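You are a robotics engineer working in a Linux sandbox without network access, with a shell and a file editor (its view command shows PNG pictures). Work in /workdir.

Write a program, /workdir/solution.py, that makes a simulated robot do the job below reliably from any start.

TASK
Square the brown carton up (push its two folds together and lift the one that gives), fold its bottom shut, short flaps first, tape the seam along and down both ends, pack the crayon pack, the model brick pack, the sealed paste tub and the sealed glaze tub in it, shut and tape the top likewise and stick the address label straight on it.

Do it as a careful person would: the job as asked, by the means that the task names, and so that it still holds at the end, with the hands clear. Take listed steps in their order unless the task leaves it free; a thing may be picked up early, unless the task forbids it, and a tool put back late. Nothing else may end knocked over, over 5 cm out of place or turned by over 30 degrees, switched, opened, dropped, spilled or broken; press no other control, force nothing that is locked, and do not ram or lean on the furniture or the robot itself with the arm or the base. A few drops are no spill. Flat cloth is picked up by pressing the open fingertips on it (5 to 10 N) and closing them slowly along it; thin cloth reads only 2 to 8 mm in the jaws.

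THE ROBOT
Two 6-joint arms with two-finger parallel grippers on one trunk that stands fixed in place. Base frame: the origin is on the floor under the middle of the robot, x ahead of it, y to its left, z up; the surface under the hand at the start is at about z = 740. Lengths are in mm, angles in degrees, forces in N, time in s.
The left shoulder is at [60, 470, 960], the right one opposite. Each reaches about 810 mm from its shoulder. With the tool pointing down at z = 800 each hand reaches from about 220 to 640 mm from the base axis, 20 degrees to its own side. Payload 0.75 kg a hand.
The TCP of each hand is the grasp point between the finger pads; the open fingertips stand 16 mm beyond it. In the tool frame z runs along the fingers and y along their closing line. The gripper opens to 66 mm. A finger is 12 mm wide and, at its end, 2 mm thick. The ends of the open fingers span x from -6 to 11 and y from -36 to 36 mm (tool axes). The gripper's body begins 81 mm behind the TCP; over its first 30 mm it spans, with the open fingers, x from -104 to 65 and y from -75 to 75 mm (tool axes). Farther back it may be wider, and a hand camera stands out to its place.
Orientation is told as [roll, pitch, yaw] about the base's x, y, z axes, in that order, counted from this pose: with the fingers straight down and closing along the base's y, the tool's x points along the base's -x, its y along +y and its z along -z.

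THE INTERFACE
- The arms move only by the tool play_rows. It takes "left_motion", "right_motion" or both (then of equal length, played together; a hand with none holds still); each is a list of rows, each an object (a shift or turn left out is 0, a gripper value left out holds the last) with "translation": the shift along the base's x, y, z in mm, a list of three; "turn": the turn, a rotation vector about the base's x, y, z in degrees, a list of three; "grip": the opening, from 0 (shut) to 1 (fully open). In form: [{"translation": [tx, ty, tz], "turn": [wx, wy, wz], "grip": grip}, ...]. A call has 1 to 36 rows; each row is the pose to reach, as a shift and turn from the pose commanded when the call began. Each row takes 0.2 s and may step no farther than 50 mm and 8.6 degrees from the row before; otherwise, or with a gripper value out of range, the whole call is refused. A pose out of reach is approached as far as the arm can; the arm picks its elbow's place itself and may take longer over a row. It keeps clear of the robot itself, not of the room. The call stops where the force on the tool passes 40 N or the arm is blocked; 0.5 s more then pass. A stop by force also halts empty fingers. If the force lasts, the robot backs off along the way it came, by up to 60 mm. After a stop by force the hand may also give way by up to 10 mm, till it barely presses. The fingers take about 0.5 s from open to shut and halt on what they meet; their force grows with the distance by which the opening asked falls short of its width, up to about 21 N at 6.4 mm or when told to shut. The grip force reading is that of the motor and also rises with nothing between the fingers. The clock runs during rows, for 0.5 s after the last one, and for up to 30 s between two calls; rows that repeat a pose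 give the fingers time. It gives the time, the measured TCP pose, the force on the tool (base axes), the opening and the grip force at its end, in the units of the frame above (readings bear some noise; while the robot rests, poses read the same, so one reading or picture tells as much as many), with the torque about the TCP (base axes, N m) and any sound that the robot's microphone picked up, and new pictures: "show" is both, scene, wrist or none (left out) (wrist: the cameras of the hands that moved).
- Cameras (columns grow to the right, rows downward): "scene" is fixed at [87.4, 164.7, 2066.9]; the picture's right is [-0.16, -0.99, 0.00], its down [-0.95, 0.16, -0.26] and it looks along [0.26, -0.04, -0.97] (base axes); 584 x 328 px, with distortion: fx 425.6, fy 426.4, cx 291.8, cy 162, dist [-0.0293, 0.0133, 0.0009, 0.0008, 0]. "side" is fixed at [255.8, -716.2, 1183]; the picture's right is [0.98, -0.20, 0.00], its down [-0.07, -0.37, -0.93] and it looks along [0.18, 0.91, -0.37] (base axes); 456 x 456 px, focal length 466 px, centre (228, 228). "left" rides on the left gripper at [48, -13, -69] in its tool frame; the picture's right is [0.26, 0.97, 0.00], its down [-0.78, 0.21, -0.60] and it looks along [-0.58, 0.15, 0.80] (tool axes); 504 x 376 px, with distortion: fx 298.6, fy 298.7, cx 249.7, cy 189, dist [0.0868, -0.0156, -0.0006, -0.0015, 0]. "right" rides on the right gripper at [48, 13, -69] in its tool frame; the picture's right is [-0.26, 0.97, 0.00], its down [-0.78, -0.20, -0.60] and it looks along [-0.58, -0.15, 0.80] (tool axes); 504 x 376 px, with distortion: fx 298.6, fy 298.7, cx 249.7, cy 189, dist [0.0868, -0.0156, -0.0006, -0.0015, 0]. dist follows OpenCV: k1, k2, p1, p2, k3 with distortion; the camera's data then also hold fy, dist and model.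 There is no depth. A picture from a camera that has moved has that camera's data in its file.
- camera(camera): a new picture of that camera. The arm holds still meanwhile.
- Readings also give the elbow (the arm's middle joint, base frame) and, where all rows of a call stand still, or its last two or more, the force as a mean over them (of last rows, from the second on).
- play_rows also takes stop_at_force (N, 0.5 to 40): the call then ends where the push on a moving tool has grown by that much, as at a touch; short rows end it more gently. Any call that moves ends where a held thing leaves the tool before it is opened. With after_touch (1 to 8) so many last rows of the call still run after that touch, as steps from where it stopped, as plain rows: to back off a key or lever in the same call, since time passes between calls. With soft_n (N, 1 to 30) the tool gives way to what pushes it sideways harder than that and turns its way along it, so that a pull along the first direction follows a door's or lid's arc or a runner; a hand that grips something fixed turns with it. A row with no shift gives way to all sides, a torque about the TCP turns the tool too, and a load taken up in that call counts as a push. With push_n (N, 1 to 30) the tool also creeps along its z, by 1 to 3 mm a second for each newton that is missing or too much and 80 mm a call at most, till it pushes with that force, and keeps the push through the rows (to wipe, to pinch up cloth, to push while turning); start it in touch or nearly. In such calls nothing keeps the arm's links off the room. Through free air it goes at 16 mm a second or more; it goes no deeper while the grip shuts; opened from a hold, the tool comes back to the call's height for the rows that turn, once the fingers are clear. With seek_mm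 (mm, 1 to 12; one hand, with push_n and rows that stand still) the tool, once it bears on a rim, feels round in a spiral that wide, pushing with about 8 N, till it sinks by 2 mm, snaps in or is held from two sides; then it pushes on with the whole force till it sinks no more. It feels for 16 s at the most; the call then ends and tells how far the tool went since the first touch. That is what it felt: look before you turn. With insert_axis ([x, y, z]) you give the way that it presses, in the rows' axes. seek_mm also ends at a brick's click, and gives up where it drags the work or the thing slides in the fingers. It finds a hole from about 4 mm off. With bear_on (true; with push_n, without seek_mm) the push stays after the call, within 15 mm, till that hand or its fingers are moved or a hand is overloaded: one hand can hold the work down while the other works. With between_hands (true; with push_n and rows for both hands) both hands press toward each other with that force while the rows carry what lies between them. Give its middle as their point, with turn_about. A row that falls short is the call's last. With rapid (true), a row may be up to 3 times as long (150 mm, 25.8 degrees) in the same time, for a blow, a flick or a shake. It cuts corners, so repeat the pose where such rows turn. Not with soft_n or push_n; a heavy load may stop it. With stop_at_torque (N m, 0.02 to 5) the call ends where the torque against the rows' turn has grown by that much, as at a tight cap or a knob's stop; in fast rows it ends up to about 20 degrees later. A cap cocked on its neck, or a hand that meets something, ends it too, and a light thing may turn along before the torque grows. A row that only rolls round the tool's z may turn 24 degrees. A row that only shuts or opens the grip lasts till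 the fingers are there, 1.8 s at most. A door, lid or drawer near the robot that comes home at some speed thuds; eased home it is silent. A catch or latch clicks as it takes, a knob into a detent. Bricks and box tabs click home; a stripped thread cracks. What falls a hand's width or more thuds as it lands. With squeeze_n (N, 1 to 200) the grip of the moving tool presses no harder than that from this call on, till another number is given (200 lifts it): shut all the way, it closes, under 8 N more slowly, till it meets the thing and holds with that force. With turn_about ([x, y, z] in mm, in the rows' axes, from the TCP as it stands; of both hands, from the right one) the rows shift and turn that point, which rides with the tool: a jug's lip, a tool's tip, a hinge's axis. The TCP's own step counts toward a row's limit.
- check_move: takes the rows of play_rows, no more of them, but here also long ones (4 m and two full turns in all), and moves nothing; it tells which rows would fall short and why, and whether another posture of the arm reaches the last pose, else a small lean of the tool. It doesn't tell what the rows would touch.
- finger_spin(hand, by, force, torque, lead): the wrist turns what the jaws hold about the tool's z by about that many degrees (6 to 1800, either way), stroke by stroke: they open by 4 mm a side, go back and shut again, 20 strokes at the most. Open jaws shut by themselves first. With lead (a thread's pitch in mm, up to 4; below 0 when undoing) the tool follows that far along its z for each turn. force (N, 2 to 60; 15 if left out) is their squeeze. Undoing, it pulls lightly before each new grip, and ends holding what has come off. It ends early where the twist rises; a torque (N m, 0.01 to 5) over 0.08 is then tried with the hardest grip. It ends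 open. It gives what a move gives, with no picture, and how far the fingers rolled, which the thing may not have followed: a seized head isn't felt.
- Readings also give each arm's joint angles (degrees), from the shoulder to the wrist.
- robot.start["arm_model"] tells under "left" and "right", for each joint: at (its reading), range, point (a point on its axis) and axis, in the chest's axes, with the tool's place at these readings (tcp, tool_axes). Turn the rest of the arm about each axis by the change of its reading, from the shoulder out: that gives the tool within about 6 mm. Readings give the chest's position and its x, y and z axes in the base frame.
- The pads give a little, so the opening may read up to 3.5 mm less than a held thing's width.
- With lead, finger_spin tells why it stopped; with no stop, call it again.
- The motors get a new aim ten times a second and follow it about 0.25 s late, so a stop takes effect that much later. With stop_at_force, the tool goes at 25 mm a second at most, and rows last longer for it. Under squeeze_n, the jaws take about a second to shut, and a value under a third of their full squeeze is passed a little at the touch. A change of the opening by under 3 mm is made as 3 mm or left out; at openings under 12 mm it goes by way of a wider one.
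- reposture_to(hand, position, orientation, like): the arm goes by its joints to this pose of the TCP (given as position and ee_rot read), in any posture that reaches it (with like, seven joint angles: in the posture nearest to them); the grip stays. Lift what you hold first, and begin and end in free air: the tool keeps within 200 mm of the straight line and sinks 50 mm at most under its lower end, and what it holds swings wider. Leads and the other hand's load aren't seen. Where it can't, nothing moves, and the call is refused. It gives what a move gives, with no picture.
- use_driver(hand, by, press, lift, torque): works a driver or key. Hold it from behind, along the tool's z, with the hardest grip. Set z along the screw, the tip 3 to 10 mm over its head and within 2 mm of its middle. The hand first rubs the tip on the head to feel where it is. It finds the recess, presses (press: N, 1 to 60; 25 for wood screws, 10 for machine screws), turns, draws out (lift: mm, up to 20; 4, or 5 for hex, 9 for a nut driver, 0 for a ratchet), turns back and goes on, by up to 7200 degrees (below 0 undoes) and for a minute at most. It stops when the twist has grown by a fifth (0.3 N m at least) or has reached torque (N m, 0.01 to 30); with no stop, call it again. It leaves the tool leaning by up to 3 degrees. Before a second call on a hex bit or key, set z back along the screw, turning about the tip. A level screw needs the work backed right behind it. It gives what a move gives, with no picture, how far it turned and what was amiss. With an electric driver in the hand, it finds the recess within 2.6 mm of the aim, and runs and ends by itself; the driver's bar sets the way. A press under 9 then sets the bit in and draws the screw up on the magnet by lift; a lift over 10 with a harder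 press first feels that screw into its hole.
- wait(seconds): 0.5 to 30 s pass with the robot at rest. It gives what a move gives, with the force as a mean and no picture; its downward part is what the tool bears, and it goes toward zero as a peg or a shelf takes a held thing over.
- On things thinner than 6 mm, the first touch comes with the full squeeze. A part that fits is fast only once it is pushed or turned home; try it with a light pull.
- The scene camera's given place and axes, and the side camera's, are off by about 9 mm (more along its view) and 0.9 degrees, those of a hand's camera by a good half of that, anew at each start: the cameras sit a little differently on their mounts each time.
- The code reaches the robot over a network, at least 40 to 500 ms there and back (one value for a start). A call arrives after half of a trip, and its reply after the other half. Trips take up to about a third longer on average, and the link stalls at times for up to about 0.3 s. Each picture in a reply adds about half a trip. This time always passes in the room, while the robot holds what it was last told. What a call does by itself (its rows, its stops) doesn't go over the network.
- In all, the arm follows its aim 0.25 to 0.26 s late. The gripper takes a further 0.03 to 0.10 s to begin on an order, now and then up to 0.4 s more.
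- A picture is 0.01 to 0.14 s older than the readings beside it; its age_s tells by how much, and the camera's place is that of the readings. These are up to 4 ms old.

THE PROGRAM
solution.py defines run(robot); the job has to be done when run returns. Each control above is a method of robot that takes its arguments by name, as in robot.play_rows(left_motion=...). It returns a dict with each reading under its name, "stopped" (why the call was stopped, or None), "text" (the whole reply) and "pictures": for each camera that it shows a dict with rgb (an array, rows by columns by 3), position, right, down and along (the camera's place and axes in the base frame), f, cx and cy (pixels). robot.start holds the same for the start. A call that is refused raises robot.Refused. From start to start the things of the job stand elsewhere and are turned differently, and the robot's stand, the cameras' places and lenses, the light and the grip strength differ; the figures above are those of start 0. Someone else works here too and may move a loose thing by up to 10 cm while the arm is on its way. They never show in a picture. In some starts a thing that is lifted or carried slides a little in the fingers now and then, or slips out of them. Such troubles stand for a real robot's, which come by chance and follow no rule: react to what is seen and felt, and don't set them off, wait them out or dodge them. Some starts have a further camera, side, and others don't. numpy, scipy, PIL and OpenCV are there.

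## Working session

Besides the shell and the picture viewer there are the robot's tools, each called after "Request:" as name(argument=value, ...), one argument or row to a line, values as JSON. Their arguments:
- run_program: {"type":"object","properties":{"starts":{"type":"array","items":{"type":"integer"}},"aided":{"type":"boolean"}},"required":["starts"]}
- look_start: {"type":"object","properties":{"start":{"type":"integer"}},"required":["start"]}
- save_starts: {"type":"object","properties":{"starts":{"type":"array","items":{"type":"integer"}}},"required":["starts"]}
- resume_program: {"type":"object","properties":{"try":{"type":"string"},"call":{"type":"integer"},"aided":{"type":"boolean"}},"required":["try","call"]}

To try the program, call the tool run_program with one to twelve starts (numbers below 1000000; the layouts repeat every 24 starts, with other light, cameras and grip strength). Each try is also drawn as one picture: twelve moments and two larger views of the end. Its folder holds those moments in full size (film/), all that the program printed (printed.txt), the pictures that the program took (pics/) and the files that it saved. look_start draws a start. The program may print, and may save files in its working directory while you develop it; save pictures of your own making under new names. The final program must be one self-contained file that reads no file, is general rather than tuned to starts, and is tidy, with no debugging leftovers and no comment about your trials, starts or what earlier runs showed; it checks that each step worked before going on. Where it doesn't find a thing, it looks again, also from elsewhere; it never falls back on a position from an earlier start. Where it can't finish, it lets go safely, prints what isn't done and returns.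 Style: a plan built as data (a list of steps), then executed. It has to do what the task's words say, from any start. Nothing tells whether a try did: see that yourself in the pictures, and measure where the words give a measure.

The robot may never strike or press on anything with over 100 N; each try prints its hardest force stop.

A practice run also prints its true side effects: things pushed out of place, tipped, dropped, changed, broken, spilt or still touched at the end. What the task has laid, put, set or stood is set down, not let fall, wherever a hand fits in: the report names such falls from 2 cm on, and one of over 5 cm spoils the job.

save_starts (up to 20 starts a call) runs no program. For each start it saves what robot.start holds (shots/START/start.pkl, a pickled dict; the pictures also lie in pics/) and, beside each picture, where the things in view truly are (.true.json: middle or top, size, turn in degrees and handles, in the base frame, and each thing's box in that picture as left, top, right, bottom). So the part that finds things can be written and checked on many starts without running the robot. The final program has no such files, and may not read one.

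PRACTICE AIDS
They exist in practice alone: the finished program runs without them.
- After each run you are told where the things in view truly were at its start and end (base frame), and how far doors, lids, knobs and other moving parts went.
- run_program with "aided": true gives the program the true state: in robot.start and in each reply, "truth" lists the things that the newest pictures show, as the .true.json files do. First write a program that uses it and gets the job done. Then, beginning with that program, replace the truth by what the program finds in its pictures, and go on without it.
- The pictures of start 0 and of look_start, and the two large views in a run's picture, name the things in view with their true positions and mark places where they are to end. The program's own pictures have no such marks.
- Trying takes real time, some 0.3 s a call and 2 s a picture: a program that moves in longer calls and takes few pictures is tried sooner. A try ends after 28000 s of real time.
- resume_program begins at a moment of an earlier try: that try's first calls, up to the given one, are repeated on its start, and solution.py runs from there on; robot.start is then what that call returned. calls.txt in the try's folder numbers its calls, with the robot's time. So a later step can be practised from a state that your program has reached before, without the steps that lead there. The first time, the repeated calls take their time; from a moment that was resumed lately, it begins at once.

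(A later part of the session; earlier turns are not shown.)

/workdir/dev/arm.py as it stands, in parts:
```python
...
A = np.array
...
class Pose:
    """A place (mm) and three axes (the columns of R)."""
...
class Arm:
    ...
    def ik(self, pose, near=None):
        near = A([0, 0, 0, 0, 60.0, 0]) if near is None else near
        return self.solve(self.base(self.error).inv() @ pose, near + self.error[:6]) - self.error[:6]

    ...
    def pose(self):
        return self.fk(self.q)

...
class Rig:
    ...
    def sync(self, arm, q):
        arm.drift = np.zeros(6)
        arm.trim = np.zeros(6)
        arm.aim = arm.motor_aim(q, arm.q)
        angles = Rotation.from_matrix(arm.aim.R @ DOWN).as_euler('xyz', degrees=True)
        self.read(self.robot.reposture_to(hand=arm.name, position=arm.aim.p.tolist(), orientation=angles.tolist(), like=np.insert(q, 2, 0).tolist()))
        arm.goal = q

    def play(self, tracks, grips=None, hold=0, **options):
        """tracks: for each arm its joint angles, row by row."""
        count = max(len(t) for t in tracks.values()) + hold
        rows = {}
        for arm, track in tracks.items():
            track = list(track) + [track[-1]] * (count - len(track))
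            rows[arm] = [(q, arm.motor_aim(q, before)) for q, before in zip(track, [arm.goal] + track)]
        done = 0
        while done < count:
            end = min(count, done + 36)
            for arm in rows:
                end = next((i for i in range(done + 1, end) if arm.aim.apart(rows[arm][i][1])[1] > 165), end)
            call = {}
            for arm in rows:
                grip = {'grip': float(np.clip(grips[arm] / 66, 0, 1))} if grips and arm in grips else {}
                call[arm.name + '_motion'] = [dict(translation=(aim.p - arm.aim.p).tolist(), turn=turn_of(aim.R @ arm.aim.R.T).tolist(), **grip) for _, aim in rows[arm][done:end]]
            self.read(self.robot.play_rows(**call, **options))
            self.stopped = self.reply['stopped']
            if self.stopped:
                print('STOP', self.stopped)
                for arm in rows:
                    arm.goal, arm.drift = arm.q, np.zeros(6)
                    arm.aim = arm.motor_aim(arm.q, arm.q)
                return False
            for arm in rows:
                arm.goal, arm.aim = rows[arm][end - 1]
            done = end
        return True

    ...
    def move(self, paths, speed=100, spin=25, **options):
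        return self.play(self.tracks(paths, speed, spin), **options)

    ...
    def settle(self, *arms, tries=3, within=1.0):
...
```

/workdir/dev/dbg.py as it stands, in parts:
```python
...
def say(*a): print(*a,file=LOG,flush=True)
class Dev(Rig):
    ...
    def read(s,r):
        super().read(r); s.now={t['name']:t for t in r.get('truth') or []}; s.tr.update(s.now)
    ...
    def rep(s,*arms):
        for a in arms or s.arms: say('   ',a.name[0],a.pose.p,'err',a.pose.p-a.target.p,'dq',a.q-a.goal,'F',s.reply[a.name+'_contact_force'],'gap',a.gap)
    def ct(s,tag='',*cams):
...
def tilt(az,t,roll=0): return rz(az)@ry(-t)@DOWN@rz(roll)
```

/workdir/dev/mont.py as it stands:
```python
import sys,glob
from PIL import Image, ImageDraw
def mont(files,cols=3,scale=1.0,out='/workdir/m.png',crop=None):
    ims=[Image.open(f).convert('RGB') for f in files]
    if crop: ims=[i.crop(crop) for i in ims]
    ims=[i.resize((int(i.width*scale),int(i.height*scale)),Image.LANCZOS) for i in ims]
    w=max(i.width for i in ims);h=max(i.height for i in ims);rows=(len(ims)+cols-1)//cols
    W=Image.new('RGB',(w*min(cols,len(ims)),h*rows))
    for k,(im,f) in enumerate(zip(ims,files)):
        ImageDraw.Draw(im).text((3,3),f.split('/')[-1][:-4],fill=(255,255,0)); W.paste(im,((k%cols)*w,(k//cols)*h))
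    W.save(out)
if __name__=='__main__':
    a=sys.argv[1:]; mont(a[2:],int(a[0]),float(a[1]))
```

Request:
run_program(
  starts=[22],
)

```text
start 22: the program crashed; ended at 24 s after 18 calls; force stops 1, the hardest at 49 N; side effects: none; picture: runs/010_start22/film.png
truly, at the start (base frame, mm): crayon pack middle [305.0, 290.0, 758.0], turned -90.0 degrees; brown carton inside top [350.0, -10.0, 818.0], turned -90.0 degrees; model brick pack middle [395.0, 200.0, 765.0], turned -90.0 degrees; sealed paste tub middle [395.0, 310.0, 768.0], turned -90.0 degrees; sealed glaze tub middle [305.0, 182.0, 767.0], turned -90.0 degrees; address label middle [529.0, 245.0, 815.0], turned -90.0 degrees; label feeder middle [555.0, 245.0, 777.0], turned -90.0 degrees; brown carton left bottom flap middle [310.0, 25.0, 748.0], turned to 0.0 degrees (shut 90.0, open 0.0); brown carton front bottom flap middle [306.0, -10.0, 742.0], turned to 0.0 degrees (shut 90.0, open 0.0); brown carton left wall middle [395.0, 25.0, 748.0], turned to 2.0 degrees (shut 90.0, open 0.0); order parts board middle [350.0, 250.0, 744.0], turned -90.0 degrees; brown carton back wall middle [395.0, -160.0, 751.0], turned to 178.0 degrees (shut 90.0, open 0.0); brown carton back bottom flap middle [306.0, -160.0, 751.0], turned to 0.0 degrees (shut 90.0, open 0.0); brown carton left top flap middle [480.0, 25.0, 748.0], turned to 0.0 degrees (shut 90.0, open 0.0); brown carton front top flap middle [484.0, -10.0, 742.0], turned to 0.0 degrees (shut 90.0, open 0.0); brown carton right bottom flap middle [310.0, -195.0, 744.0], turned to -0.0 degrees (shut 90.0, open 0.0)
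truly, at the end (base frame, mm): crayon pack middle [305.0, 290.0, 758.0], turned -90.0 degrees; brown carton inside top [350.0, -10.0, 818.0], turned -90.0 degrees; model brick pack middle [395.0, 200.0, 765.0], turned -90.0 degrees; sealed paste tub middle [395.0, 310.0, 768.0], turned -90.0 degrees; sealed glaze tub middle [305.0, 182.0, 767.0], turned -90.0 degrees; address label middle [529.0, 245.0, 815.0], turned -90.0 degrees; order parts board middle [350.0, 250.0, 744.0], turned -90.0 degrees; brown carton right bottom flap middle [310.0, -195.0, 744.0], turned to -0.0 degrees (shut 90.0, open 0.0); red tape gun middle [421.0, -395.0, 769.0], turned 0.0 degrees; brown carton back bottom flap middle [306.0, -160.0, 751.0], turned to 0.0 degrees (shut 90.0, open 0.0); brown carton right wall middle [395.0, -195.0, 744.0], turned to 2.0 degrees (shut 90.0, open 0.0); label feeder middle [555.0, 245.0, 777.0], turned -90.0 degrees; brown carton back wall middle [395.0, -160.0, 751.0], turned to 178.0 degrees (shut 90.0, open 0.0); brown carton right top flap middle [480.0, -195.0, 744.0], turned to -0.0 degrees (shut 90.0, open 0.0); brown carton back top flap middle [484.0, -160.0, 751.0], turned to 0.0 degrees (shut 90.0, open 0.0); brown carton front bottom flap middle [306.0, -10.0, 742.0], turned to 0.0 degrees (shut 90.0, open 0.0)
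truly, parts that move: brown carton left bottom flap turns from 90 (shut) to 0 (open) degrees: 0 at the start, 0 to 0 on the way, 0 at the end; brown carton front bottom flap turns from 90 (shut) to 0 (open) degrees: 0 at the start, 0 to 0 on the way, 0 at the end; brown carton left wall turns from 90 (shut) to 0 (open) degrees: 2 at the start, 2 to 2 on the way, 2 at the end; brown carton back wall turns from 90 (shut) to 0 (open) degrees: 178 at the start, 178 to 178 on the way, 178 at the end; brown carton back bottom flap turns from 90 (shut) to 0 (open) degrees: 0 at the start, 0 to 0 on the way, 0 at the end; brown carton left top flap turns from 90 (shut) to 0 (open) degrees: 0 at the start, 0 to 0 on the way, 0 at the end; brown carton front top flap turns from 90 (shut) to 0 (open) degrees: 0 at the start, 0 to 0 on the way, 0 at the end; brown carton right bottom flap turns from 90 (shut) to 0 (open) degrees: -0 at the start, -0 to -0 on the way, -0 at the end
STOP stopped in row 2 (left hand): the force on the tool passed its limit at 49 N (the readings are from after the stop); the commanded pose is now the measured one
Traceback (most recent call last):
  File "solution.py", line 18, in run
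    test(a,P,tilt(0,25),0,'fwd25'); test(a,P,tilt(0,-15),0,'back15')
    ~~~~^^^^^^^^^^^^^^^^^^^^^^^^^^
  File "solution.py", line 15, in test
    say(a.name,tag,gap,*o); b.move({a:T(800)})
                            ~~~~~~^^^^^^^^^^^^
  File "/workdir/dev/arm.py", line 241, in move
    return self.play(self.tracks(paths, speed, spin), **options)
                     ~~~~~~~~~~~^^^^^^^^^^^^^^^^^^^^
  File "/workdir/dev/arm.py", line 236, in tracks
    raise Unreachable(f'{arm.name} {q.round()}')
arm.Unreachable: left [  9.  20. 132. -59.   7.  63.]
```

```bash
cd /workdir; R=$(ls -d runs/*start22 | tail -1); cut -c1-130 $R/log.txt
```

```text
left down 0 745.3(4) 741.3(3) 738.3(9) 738.2(23) 738.2(31)
left fwd25 0 744.8(4) 741.3(4) 738.6(12) 739.0(23) 738.3(2)
```

```bash
cd /workdir; cat > solution.py <<'E'
import sys; sys.path.insert(0,'/workdir/dev')
from dbg import *
def run(robot):
    b=Dev(robot); L,R=b.arms
    RL=tilt(-90,22); RR=tilt(90,22)
    def tipat(p,Rm,x): return Pose(A(p,float)-Rm@A([x,0,16]),Rm)
    b.sync(L,L.ik(tipat([395,110,900],RL,-2))); b.sync(R,R.ik(tipat([395,-280,900],RR,-2)))
    b.move({L:tipat([395,110,770],RL,-2),R:tipat([395,-280,770],RR,-2)})
    b.move({L:tipat([395,108,741.5],RL,-2),R:tipat([395,-278,744],RR,-2)},speed=25); b.rep()
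    b.move({L:tipat([395,98,741.5],RL,-2),R:tipat([395,-268,744],RR,-2)},speed=15); b.rep();b.ct('in','side')
    say(L.pose([-2,0,16]),R.pose([-2,0,16]))
    for f in (10,20,30,30):
        b.read(robot.play_rows(left_motion=[{}]*10,right_motion=[{}]*10,push_n=f,between_hands=True)); say(b.reply['stopped'],b.reply['text'][-250:] if f==10 else ''); b.rep(); b.ct('f%d'%f,'side'); say(b.tr['brown carton left wall']['now'])
    b.read(robot.play_rows(left_motion=[{}]*15,right_motion=[{'translation':[0,0,2*i]} for i in range(15)],push_n=30,between_hands=True));say(b.reply['stopped']); b.rep(); b.ct('lift','side','left','right')
E
```

```text
(no output)
```

Request:
run_program(
  starts=[22],
  aided=true,
)

```text
start 22: the program ran to its end; ended at 21 s after 18 calls; force stops 4, the hardest at 40 N; side effects: carton is still touched; carton right is still touched; carton left is still touched; picture: runs/011_start22/film.png
truly, at the start (base frame, mm): crayon pack middle [305.0, 290.0, 758.0], turned -90.0 degrees; brown carton inside top [350.0, -10.0, 818.0], turned -90.0 degrees; model brick pack middle [395.0, 200.0, 765.0], turned -90.0 degrees; sealed paste tub middle [395.0, 310.0, 768.0], turned -90.0 degrees; sealed glaze tub middle [305.0, 182.0, 767.0], turned -90.0 degrees; address label middle [529.0, 245.0, 815.0], turned -90.0 degrees; label feeder middle [555.0, 245.0, 777.0], turned -90.0 degrees; brown carton left bottom flap middle [310.0, 25.0, 748.0], turned to 0.0 degrees (shut 90.0, open 0.0); brown carton front bottom flap middle [306.0, -10.0, 742.0], turned to 0.0 degrees (shut 90.0, open 0.0); brown carton left wall middle [395.0, 25.0, 748.0], turned to 2.0 degrees (shut 90.0, open 0.0); order parts board middle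 [350.0, 250.0, 744.0], turned -90.0 degrees; brown carton back wall middle [395.0, -160.0, 751.0], turned to 178.0 degrees (shut 90.0, open 0.0); brown carton back bottom flap middle [306.0, -160.0, 751.0], turned to 0.0 degrees (shut 90.0, open 0.0); brown carton left top flap middle [480.0, 25.0, 748.0], turned to 0.0 degrees (shut 90.0, open 0.0); brown carton front top flap middle [484.0, -10.0, 742.0], turned to 0.0 degrees (shut 90.0, open 0.0); brown carton right bottom flap middle [310.0, -195.0, 744.0], turned to -0.0 degrees (shut 90.0, open 0.0)
truly, at the end (base frame, mm): brown carton middle [445.0, -12.0, 744.0], turned -95.0 degrees; crayon pack middle [305.0, 290.0, 758.0], turned -90.0 degrees; brown carton inside top [400.0, -7.0, 821.0], turned -95.0 degrees; model brick pack middle [395.0, 200.0, 765.0], turned -90.0 degrees; sealed paste tub middle [395.0, 310.0, 768.0], turned -90.0 degrees; sealed glaze tub middle [305.0, 182.0, 767.0], turned -90.0 degrees; address label middle [529.0, 245.0, 815.0], turned -90.0 degrees; brown carton left wall middle [447.0, 23.0, 750.0], turned to 2.2 degrees (shut 90.0, open 0.0); brown carton right wall middle [430.0, -196.0, 750.0], turned to 2.2 degrees (shut 90.0, open 0.0); brown carton left top flap middle [532.0, 17.0, 750.0], turned to 0.0 degrees (shut 90.0, open 0.0); red tape gun middle [421.0, -395.0, 769.0], turned 0.0 degrees; brown carton right top flap middle [514.0, -203.0, 750.0], turned to 0.0 degrees (shut 90.0, open 0.0); brown carton back wall middle [433.0, -161.0, 756.0], turned to 177.8 degrees (shut 90.0, open 0.0); brown carton right bottom flap middle [345.0, -189.0, 750.0], turned to -0.0 degrees (shut 90.0, open 0.0); brown carton left bottom flap middle [363.0, 30.0, 750.0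], turned to -0.1 degrees (shut 90.0, open 0.0); brown carton front top flap middle [533.0, -19.0, 744.0], turned to 0.2 degrees (shut 90.0, open 0.0)
truly, parts that move: brown carton left bottom flap turns from 90 (shut) to 0 (open) degrees: 0 at the start, -0.1 to 0 on the way, -0.1 at the end; brown carton front bottom flap turns from 90 (shut) to 0 (open) degrees: 0 at the start, 0 to 0 on the way, 0 at the end; brown carton left wall turns from 90 (shut) to 0 (open) degrees: 2 at the start, 2 to 2.2 on the way, 2.2 at the end; brown carton back wall turns from 90 (shut) to 0 (open) degrees: 178 at the start, 177.8 to 178 on the way, 177.8 at the end; brown carton back bottom flap turns from 90 (shut) to 0 (open) degrees: 0 at the start, 0 to 0 on the way, 0 at the end; brown carton left top flap turns from 90 (shut) to 0 (open) degrees: 0 at the start, 0 to 0 on the way, 0 at the end; brown carton front top flap turns from 90 (shut) to 0 (open) degrees: 0 at the start, 0 to 0.2 on the way, 0.2 at the end; brown carton right bottom flap turns from 90 (shut) to 0 (open) degrees: -0 at the start, -0 to -0 on the way, -0 at the end
```

```bash
cd /workdir; R=$(ls -d runs/*start22 | tail -1); cut -c1-150 $R/log.txt; python3 dev/mont.py 4 .8 $R/v0[5-8]*.png
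```

```text
    l [395.7 115.8 757.1] err [ 0.7 -0.   1.5] dq [-0.  -0.2  0.1  0.1 -0.1 -0.2] F [-5.9, 6.1, 4.5] gap 66.0
    r [ 395.3 -285.1  758.3] err [0.3 0.7 0.2] dq [-0.1  0.1 -0.1  0.5  0.2 -0.6] F [-4.0, -1.8, 3.7] gap 66.0
    l [398.3 112.  756.9] err [3.3 6.2 1.3] dq [-0.8 -0.3  0.2 -0.4  0.6 -0.6] F [-9.6, 8.6, 2.7] gap 66.0
    r [ 396.2 -277.9  757.9] err [ 1.2 -2.  -0.2] dq [-0.4  0.1 -0.1  0.1  0.1 -0.2] F [-6.4, -2.5, 4.5] gap 66.0
in t=10 ktf=0 kw=178 in[350, -10, 818] y-90.0 t lbf=0 ltf=0 lw=2 rbf=0 rtf=0 rw=2 gun[421.0, -395.0, 769.0] y0.0 t0
[398.3 104.2 742.8] [ 396.3 -270.   743.8]
None  1196.9]
left joints allow a turn about the tool's z of: [100.0, -240.0]
right joints allow a turn about the tool's z of: [270.0, -70.0]
chest position: [-0.6, -0.0, 959.9]
chest axes: [[1.0, 0.0, 0.0005], [0.0, 1.0, -0.0002], [-0.0005, 0.0002, 1.0]]
    l [401.7 108.7 756.6] err [6.7 2.8 1. ] dq [-0.7  0.5 -1.6 -1.6  1.6  1.2] F [-13.9, 19.9, 14.5] gap 66.0
    r [ 397.  -274.9  757.2] err [ 2.   0.9 -0.9] dq [ 0.2  0.3 -0.5 -0.6 -0.2  1.6] F [-9.9, -10.2, 10.0] gap 66.0
f10 t=12 ktf=0 kw=178 ftf=0 in[350, -8, 819] y-90.0 t lbf=0 ltf=0 lw=2 rbf=0 rtf=0 rw=2 gun[421.0, -395.0, 769.0] y0.0 t0
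2.0
stopped in row 4 (left hand): the force on the tool passed its limit at 40 N (the readings are from after the stop); the commanded pose is now the mea
    l [405.1 108.2 756.5] err [10.1  2.3  0.9] dq [-0.8  1.1 -3.  -2.9  2.8  2.1] F [3.2, -0.9, 1.0] gap 66.0
    r [ 398.2 -275.3  757.5] err [ 3.2  0.5 -0.6] dq [ 0.2  0.3 -0.7 -1.2 -0.2  2.6] F [0.9, -1.0, 4.6] gap 66.0
f20 t=14 ktf=0 kw=178 ftf=0 in[354, -8, 819] y-91.0 t lbf=0 ltf=0 lw=2 rbf=0 rtf=0 rw=2 gun[421.0, -395.0, 769.0] y0.0 t0
2.0
stopped in row 6 (left hand): the force on the tool passed its limit at 40 N (the readings are from after the stop); the commanded pose is now the mea
    l [416.1 107.1 756.5] err [21.1  1.2  0.9] dq [-1.1  2.8 -7.1 -6.1  6.   3.5] F [5.1, -3.9, 2.7] gap 64.9
    r [ 402.2 -275.6  757.4] err [ 7.2  0.2 -0.7] dq [ 0.4  0.6 -1.5 -3.  -0.2  5.4] F [3.1, -0.5, 2.9] gap 65.5
f30 t=16 ktf=0 kw=177 ftf=0 in[363, -7, 819] y-92.0 t lbf=0 ltf=0 lw=2 rbf=0 rtf=0 rw=2 gun[421.0, -395.0, 769.0] y0.0 t0
2.1
stopped in row 7 (left hand): the force on the tool passed its limit at 40 N (the readings are from after the stop); the commanded pose is now the mea
    l [428.7 106.  756.2] err [33.7  0.2  0.6] dq [ -1.5   4.9 -11.8  -9.3   9.7   5. ] F [3.1, -1.1, 3.8] gap 64.9
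    r [ 407.  -275.6  757.3] err [12.   0.2 -0.8] dq [ 0.7  0.9 -2.6 -5.6 -0.2  9.1] F [-0.2, -1.1, 4.0] gap 65.3
f30 t=18 ktf=0 kw=177 ftf=0 in[374, -7, 819] y-93.0 t lbf=0 ltf=0 lw=2 rbf=0 rtf=0 rw=2 gun[421.0, -395.0, 769.0] y0.0 t0
2.2
stopped in row 12 (left hand): the force on the tool passed its limit at 40 N (the readings are from after the stop); the commanded pose is now the me
    l [458.9 102.6 756.2] err [63.9 -3.3  0.6] dq [ -2.7   9.6 -22.  -13.3  15.8   6.9] F [3.6, -2.3, 2.1] gap 66.0
    r [ 425.4 -277.4  764.9] err [30.4 -1.5  6.8] dq [  0.9   1.   -6.3 -12.9   1.2  18.1] F [1.1, -1.1, 1.0] gap 66.0
lift t=21 [445, -12, 744] y-95.0 t1 ktf=0 kw=177 ftf=0 in[400, -7, 821] y-95.0 t lbf=0 ltf=0 lw=2 rbf=0 rtf=0 rw=2 gun[421.0, -395.0, 769.0] y0.0 t0
```

View /workdir/m.png

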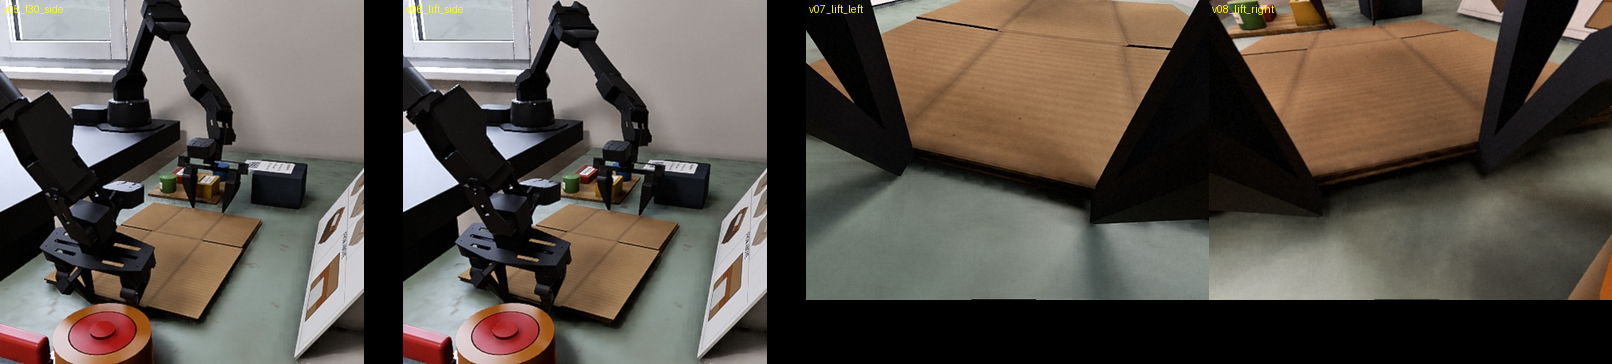

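```bash
cd /workdir
cat > solution.py <<'E'
import sys; sys.path.insert(0,'/workdir/dev')
from dbg import *
def tipat(p,Rm,x,y=0): return Pose(A(p,float)-Rm@A([x,y,16]),Rm)
def run(robot):
    b=Dev(robot); L,R=b.arms
    RL=tilt(0,12); RR=tilt(90,25)
    b.sync(R,R.ik(tipat([300,-280,900],RR,-2))); b.sync(L,L.ik(tipat([262,0,900],RL,-2)))
    b.move({L:tipat([262,0,770],RL,-2),R:tipat([292,-277,770],RR,-2)},grips={R:20})
    b.move({L:tipat([262,0,746],RL,-2),R:tipat([292,-277,743],RR,-2)},speed=25); b.settle(L,R); b.rep()
    b.move({L:tipat([274,0,746],RL,-2)},speed=15); b.ct('in','side')
    b.move({L:tipat([274,0,736],RL,-2)},speed=15); b.rep(); b.ct('press','side','left')
    b.move({R:tipat([292,-257,743],RR,-2)},speed=15); b.rep();b.ct('in','side')
    for z in(752,762,775):
        b.move({R:tipat([292,-256,z],RR,-2)},speed=15); b.rep();b.ct('z%d'%z,'side'); say(b.tr['brown carton left wall']['now'])
    b.move({R:R.target+[0,-30,0]},speed=25); b.ct('rel','side','left')
    b.move({L:L.target+[-15,0,40]},speed=25);b.read(robot.wait(seconds=5)); b.ct('wait','side');say(b.tr['brown carton left wall']['now'])
    b.robot.camera(camera='left')
E
```

```text
(no output)
```

Request:
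run_program(
  starts=[22],
  aided=true,
)

```text
start 22: the program ran to its end; ended at 32 s after 27 calls; force stops 1, the hardest at 49 N; side effects: none; picture: runs/012_start22/film.png
truly, at the start (base frame, mm): crayon pack middle [305.0, 290.0, 758.0], turned -90.0 degrees; brown carton inside top [350.0, -10.0, 818.0], turned -90.0 degrees; model brick pack middle [395.0, 200.0, 765.0], turned -90.0 degrees; sealed paste tub middle [395.0, 310.0, 768.0], turned -90.0 degrees; sealed glaze tub middle [305.0, 182.0, 767.0], turned -90.0 degrees; address label middle [529.0, 245.0, 815.0], turned -90.0 degrees; label feeder middle [555.0, 245.0, 777.0], turned -90.0 degrees; brown carton left bottom flap middle [310.0, 25.0, 748.0], turned to 0.0 degrees (shut 90.0, open 0.0); brown carton front bottom flap middle [306.0, -10.0, 742.0], turned to 0.0 degrees (shut 90.0, open 0.0); brown carton left wall middle [395.0, 25.0, 748.0], turned to 2.0 degrees (shut 90.0, open 0.0); order parts board middle [350.0, 250.0, 744.0], turned -90.0 degrees; brown carton back wall middle [395.0, -160.0, 751.0], turned to 178.0 degrees (shut 90.0, open 0.0); brown carton back bottom flap middle [306.0, -160.0, 751.0], turned to 0.0 degrees (shut 90.0, open 0.0); brown carton left top flap middle [480.0, 25.0, 748.0], turned to 0.0 degrees (shut 90.0, open 0.0); brown carton front top flap middle [484.0, -10.0, 742.0], turned to 0.0 degrees (shut 90.0, open 0.0); brown carton right bottom flap middle [310.0, -195.0, 744.0], turned to -0.0 degrees (shut 90.0, open 0.0)
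truly, at the end (base frame, mm): brown carton middle [401.0, -3.0, 742.0], turned -92.0 degrees; crayon pack middle [305.0, 290.0, 758.0], turned -90.0 degrees; brown carton inside top [357.0, -2.0, 819.0], turned -92.0 degrees; model brick pack middle [395.0, 200.0, 765.0], turned -90.0 degrees; sealed paste tub middle [395.0, 310.0, 768.0], turned -90.0 degrees; sealed glaze tub middle [305.0, 182.0, 767.0], turned -90.0 degrees; address label middle [529.0, 245.0, 815.0], turned -90.0 degrees; brown carton front bottom flap middle [312.0, 0.0, 742.0], turned to -0.1 degrees (shut 90.0, open 0.0); brown carton left bottom flap middle [317.0, 35.0, 748.0], turned to 0.5 degrees (shut 90.0, open 0.0); brown carton right bottom flap middle [310.0, -185.0, 744.0], turned to -0.2 degrees (shut 90.0, open 0.0); brown carton back bottom flap middle [308.0, -150.0, 752.0], turned to -0.8 degrees (shut 90.0, open 0.0); brown carton right wall middle [395.0, -188.0, 744.0], turned to 2.0 degrees (shut 90.0, open 0.0); brown carton left wall middle [402.0, 32.0, 748.0], turned to 2.0 degrees (shut 90.0, open 0.0); red tape gun middle [421.0, -395.0, 769.0], turned 0.0 degrees; brown carton back wall middle [396.0, -153.0, 751.0], turned to 178.0 degrees (shut 90.0, open 0.0); brown carton right top flap middle [480.0, -191.0, 744.0], turned to -0.0 degrees (shut 90.0, open 0.0)
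truly, parts that move: brown carton left bottom flap turns from 90 (shut) to 0 (open) degrees: 0 at the start, 0 to 0.5 on the way, 0.5 at the end; brown carton front bottom flap turns from 90 (shut) to 0 (open) degrees: 0 at the start, -0.1 to 0 on the way, -0.1 at the end; brown carton left wall turns from 90 (shut) to 0 (open) degrees: 2 at the start, 2 to 2.5 on the way, 2 at the end; brown carton back wall turns from 90 (shut) to 0 (open) degrees: 178 at the start, 177.5 to 178 on the way, 178 at the end; brown carton back bottom flap turns from 90 (shut) to 0 (open) degrees: 0 at the start, -0.8 to 0 on the way, -0.8 at the end; brown carton left top flap turns from 90 (shut) to 0 (open) degrees: 0 at the start, 0 to 0 on the way, 0 at the end; brown carton front top flap turns from 90 (shut) to 0 (open) degrees: 0 at the start, 0 to 0 on the way, 0 at the end; brown carton right bottom flap turns from 90 (shut) to 0 (open) degrees: -0 at the start, -0.2 to -0 on the way, -0.2 at the end
STOP stopped in row 4 (right hand): the force on the tool passed its limit at 49 N (the readings are from after the stop); the commanded pose is now the measured one
```

```bash
cd /workdir; R=$(ls -d runs/*start22 | tail -1); cut -c1-130 $R/log.txt; python3 dev/mont.py 4 .8 $R/v0[3789]*.png
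```

```text
    l [256.8   0.8 760.4] err [ 0.1  0.8 -0.8] dq [-0.1 -0.2  0.5  0.1 -0.6  0.1] F [0.5, -1.2, 2.0] gap 66.0
    r [ 292.5 -285.6  757.5] err [0.5 0.  0.8] dq [-0.3 -0.1  0.2  1.3  0.3 -1. ] F [-10.7, -9.4, 25.4] gap 21.9
in t=13 kbf=0 kw=178 fbf=0 in[351, -10, 818] y-90.0 t lbf=0 ltf=0 lw=2 rbf=0 rtf=0 rw=2 gun[421.0, -395.0, 769.0] y0.0 t0
    l [268.8  -2.2 757.9] err [ 0.  -2.2  6.7] dq [ 0.1 -0.6 -0.3 -0.   0.6  0.3] F [-6.0, 11.4, 13.2] gap 66.0
    r [ 292.5 -285.6  757.5] err [ 0.5 -0.   0.8] dq [-0.2 -0.1  0.2  1.1  0.2 -0.7] F [-8.9, -9.8, 23.3] gap 21.6
press t=14 [397, -11, 742] y-90.0 t0 kbf=0 kw=178 fbf=0 in[352, -11, 819] y-90.0 t lbf=0 ltf=0 lw=2 rbf=0 rtf=0 rw=2 gun[421.0, -3
    l [269.1  -2.8 758.3] err [ 0.4 -2.8  7.1] dq [ 0.1 -0.7 -0.3 -0.1  0.4  0.3] F [-0.2, -2.2, 3.9] gap 66.0
    r [ 292.4 -285.6  757.6] err [0. 0. 0.] dq [0. 0. 0. 0. 0. 0.] F [-1.8, -1.5, 4.4] gap 21.6
in t=16 [397, -12, 742] y-90.0 t0 kbf=0 kw=178 fbf=0 in[353, -11, 819] y-90.0 t lbf=0 lw=2 rbf=0 rtf=0 rw=2 gun[421.0, -395.0, 769
    l [270.   -1.5 758.3] err [ 1.3 -1.5  7. ] dq [ 0.  -0.7 -0.2 -0.1  0.5  0.3] F [1.3, -1.5, 2.4] gap 66.0
    r [ 296.1 -273.5  763. ] err [ 4.1 -9.  -2.6] dq [-1.7  0.3  0.4  0.9 -0.5 -1.4] F [0.9, -7.9, -6.8] gap 20.7
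z752 t=18 [399, -9, 742] y-90.0 t0 kbf=0 kw=177 fbf=0 in[354, -9, 819] y-90.0 t lbf=0 lw=2 rbf=0 rtf=0 rw=2 gun[421.0, -395.0, 769
2.5
    l [270.2  -2.2 758.5] err [ 1.5 -2.2  7.3] dq [ 0.  -0.7 -0.2 -0.2  0.3  0.4] F [0.2, -1.6, 0.1] gap 66.0
    r [ 293.7 -264.5  775.3] err [ 1.7  0.  -0.4] dq [-0.   0.1 -0.1  0.4 -0.3 -0.4] F [4.8, 2.6, -7.6] gap 20.7
z762 t=20 [401, -3, 742] y-92.0 t0 kbf=0 kw=178 fbf=0 in[357, -2, 819] y-92.0 t lbf=0 lw=2 rbf=0 rtf=0 rw=2 gun[421.0, -395.0, 769
2.0
    l [270.2  -2.2 758.4] err [ 1.5 -2.2  7.2] dq [ 0.  -0.7 -0.2 -0.2  0.3  0.4] F [0.9, -1.7, -0.2] gap 66.0
    r [ 292.4 -263.8  787.9] err [ 0.4  0.8 -0.7] dq [ 0.2  0.2 -0.1  0.  -0.2 -0.2] F [0.0, 0.6, -6.6] gap 20.7
z775 t=21 [401, -3, 742] y-92.0 t0 kbf=0 kw=178 fbf=0 in[357, -2, 819] y-92.0 t lbf=0 lw=2 rbf=0 rtf=0 rw=2 gun[421.0, -395.0, 769
2.0
rel t=24 [401, -3, 742] y-92.0 t0 kbf=0 kw=178 fbf=0 in[357, -2, 819] y-92.0 t lbf=0 lw=2 rbf=0 rtf=0 rw=2 gun[421.0, -395.0, 769.
wait t=32 [401, -3, 742] y-92.0 t0 kbf=0 kw=178 fbf=0 in[357, -2, 819] y-92.0 t lbf=0 lw=2 rbf=0 rtf=0 rw=2 gun[421.0, -395.0, 769
2.0
```

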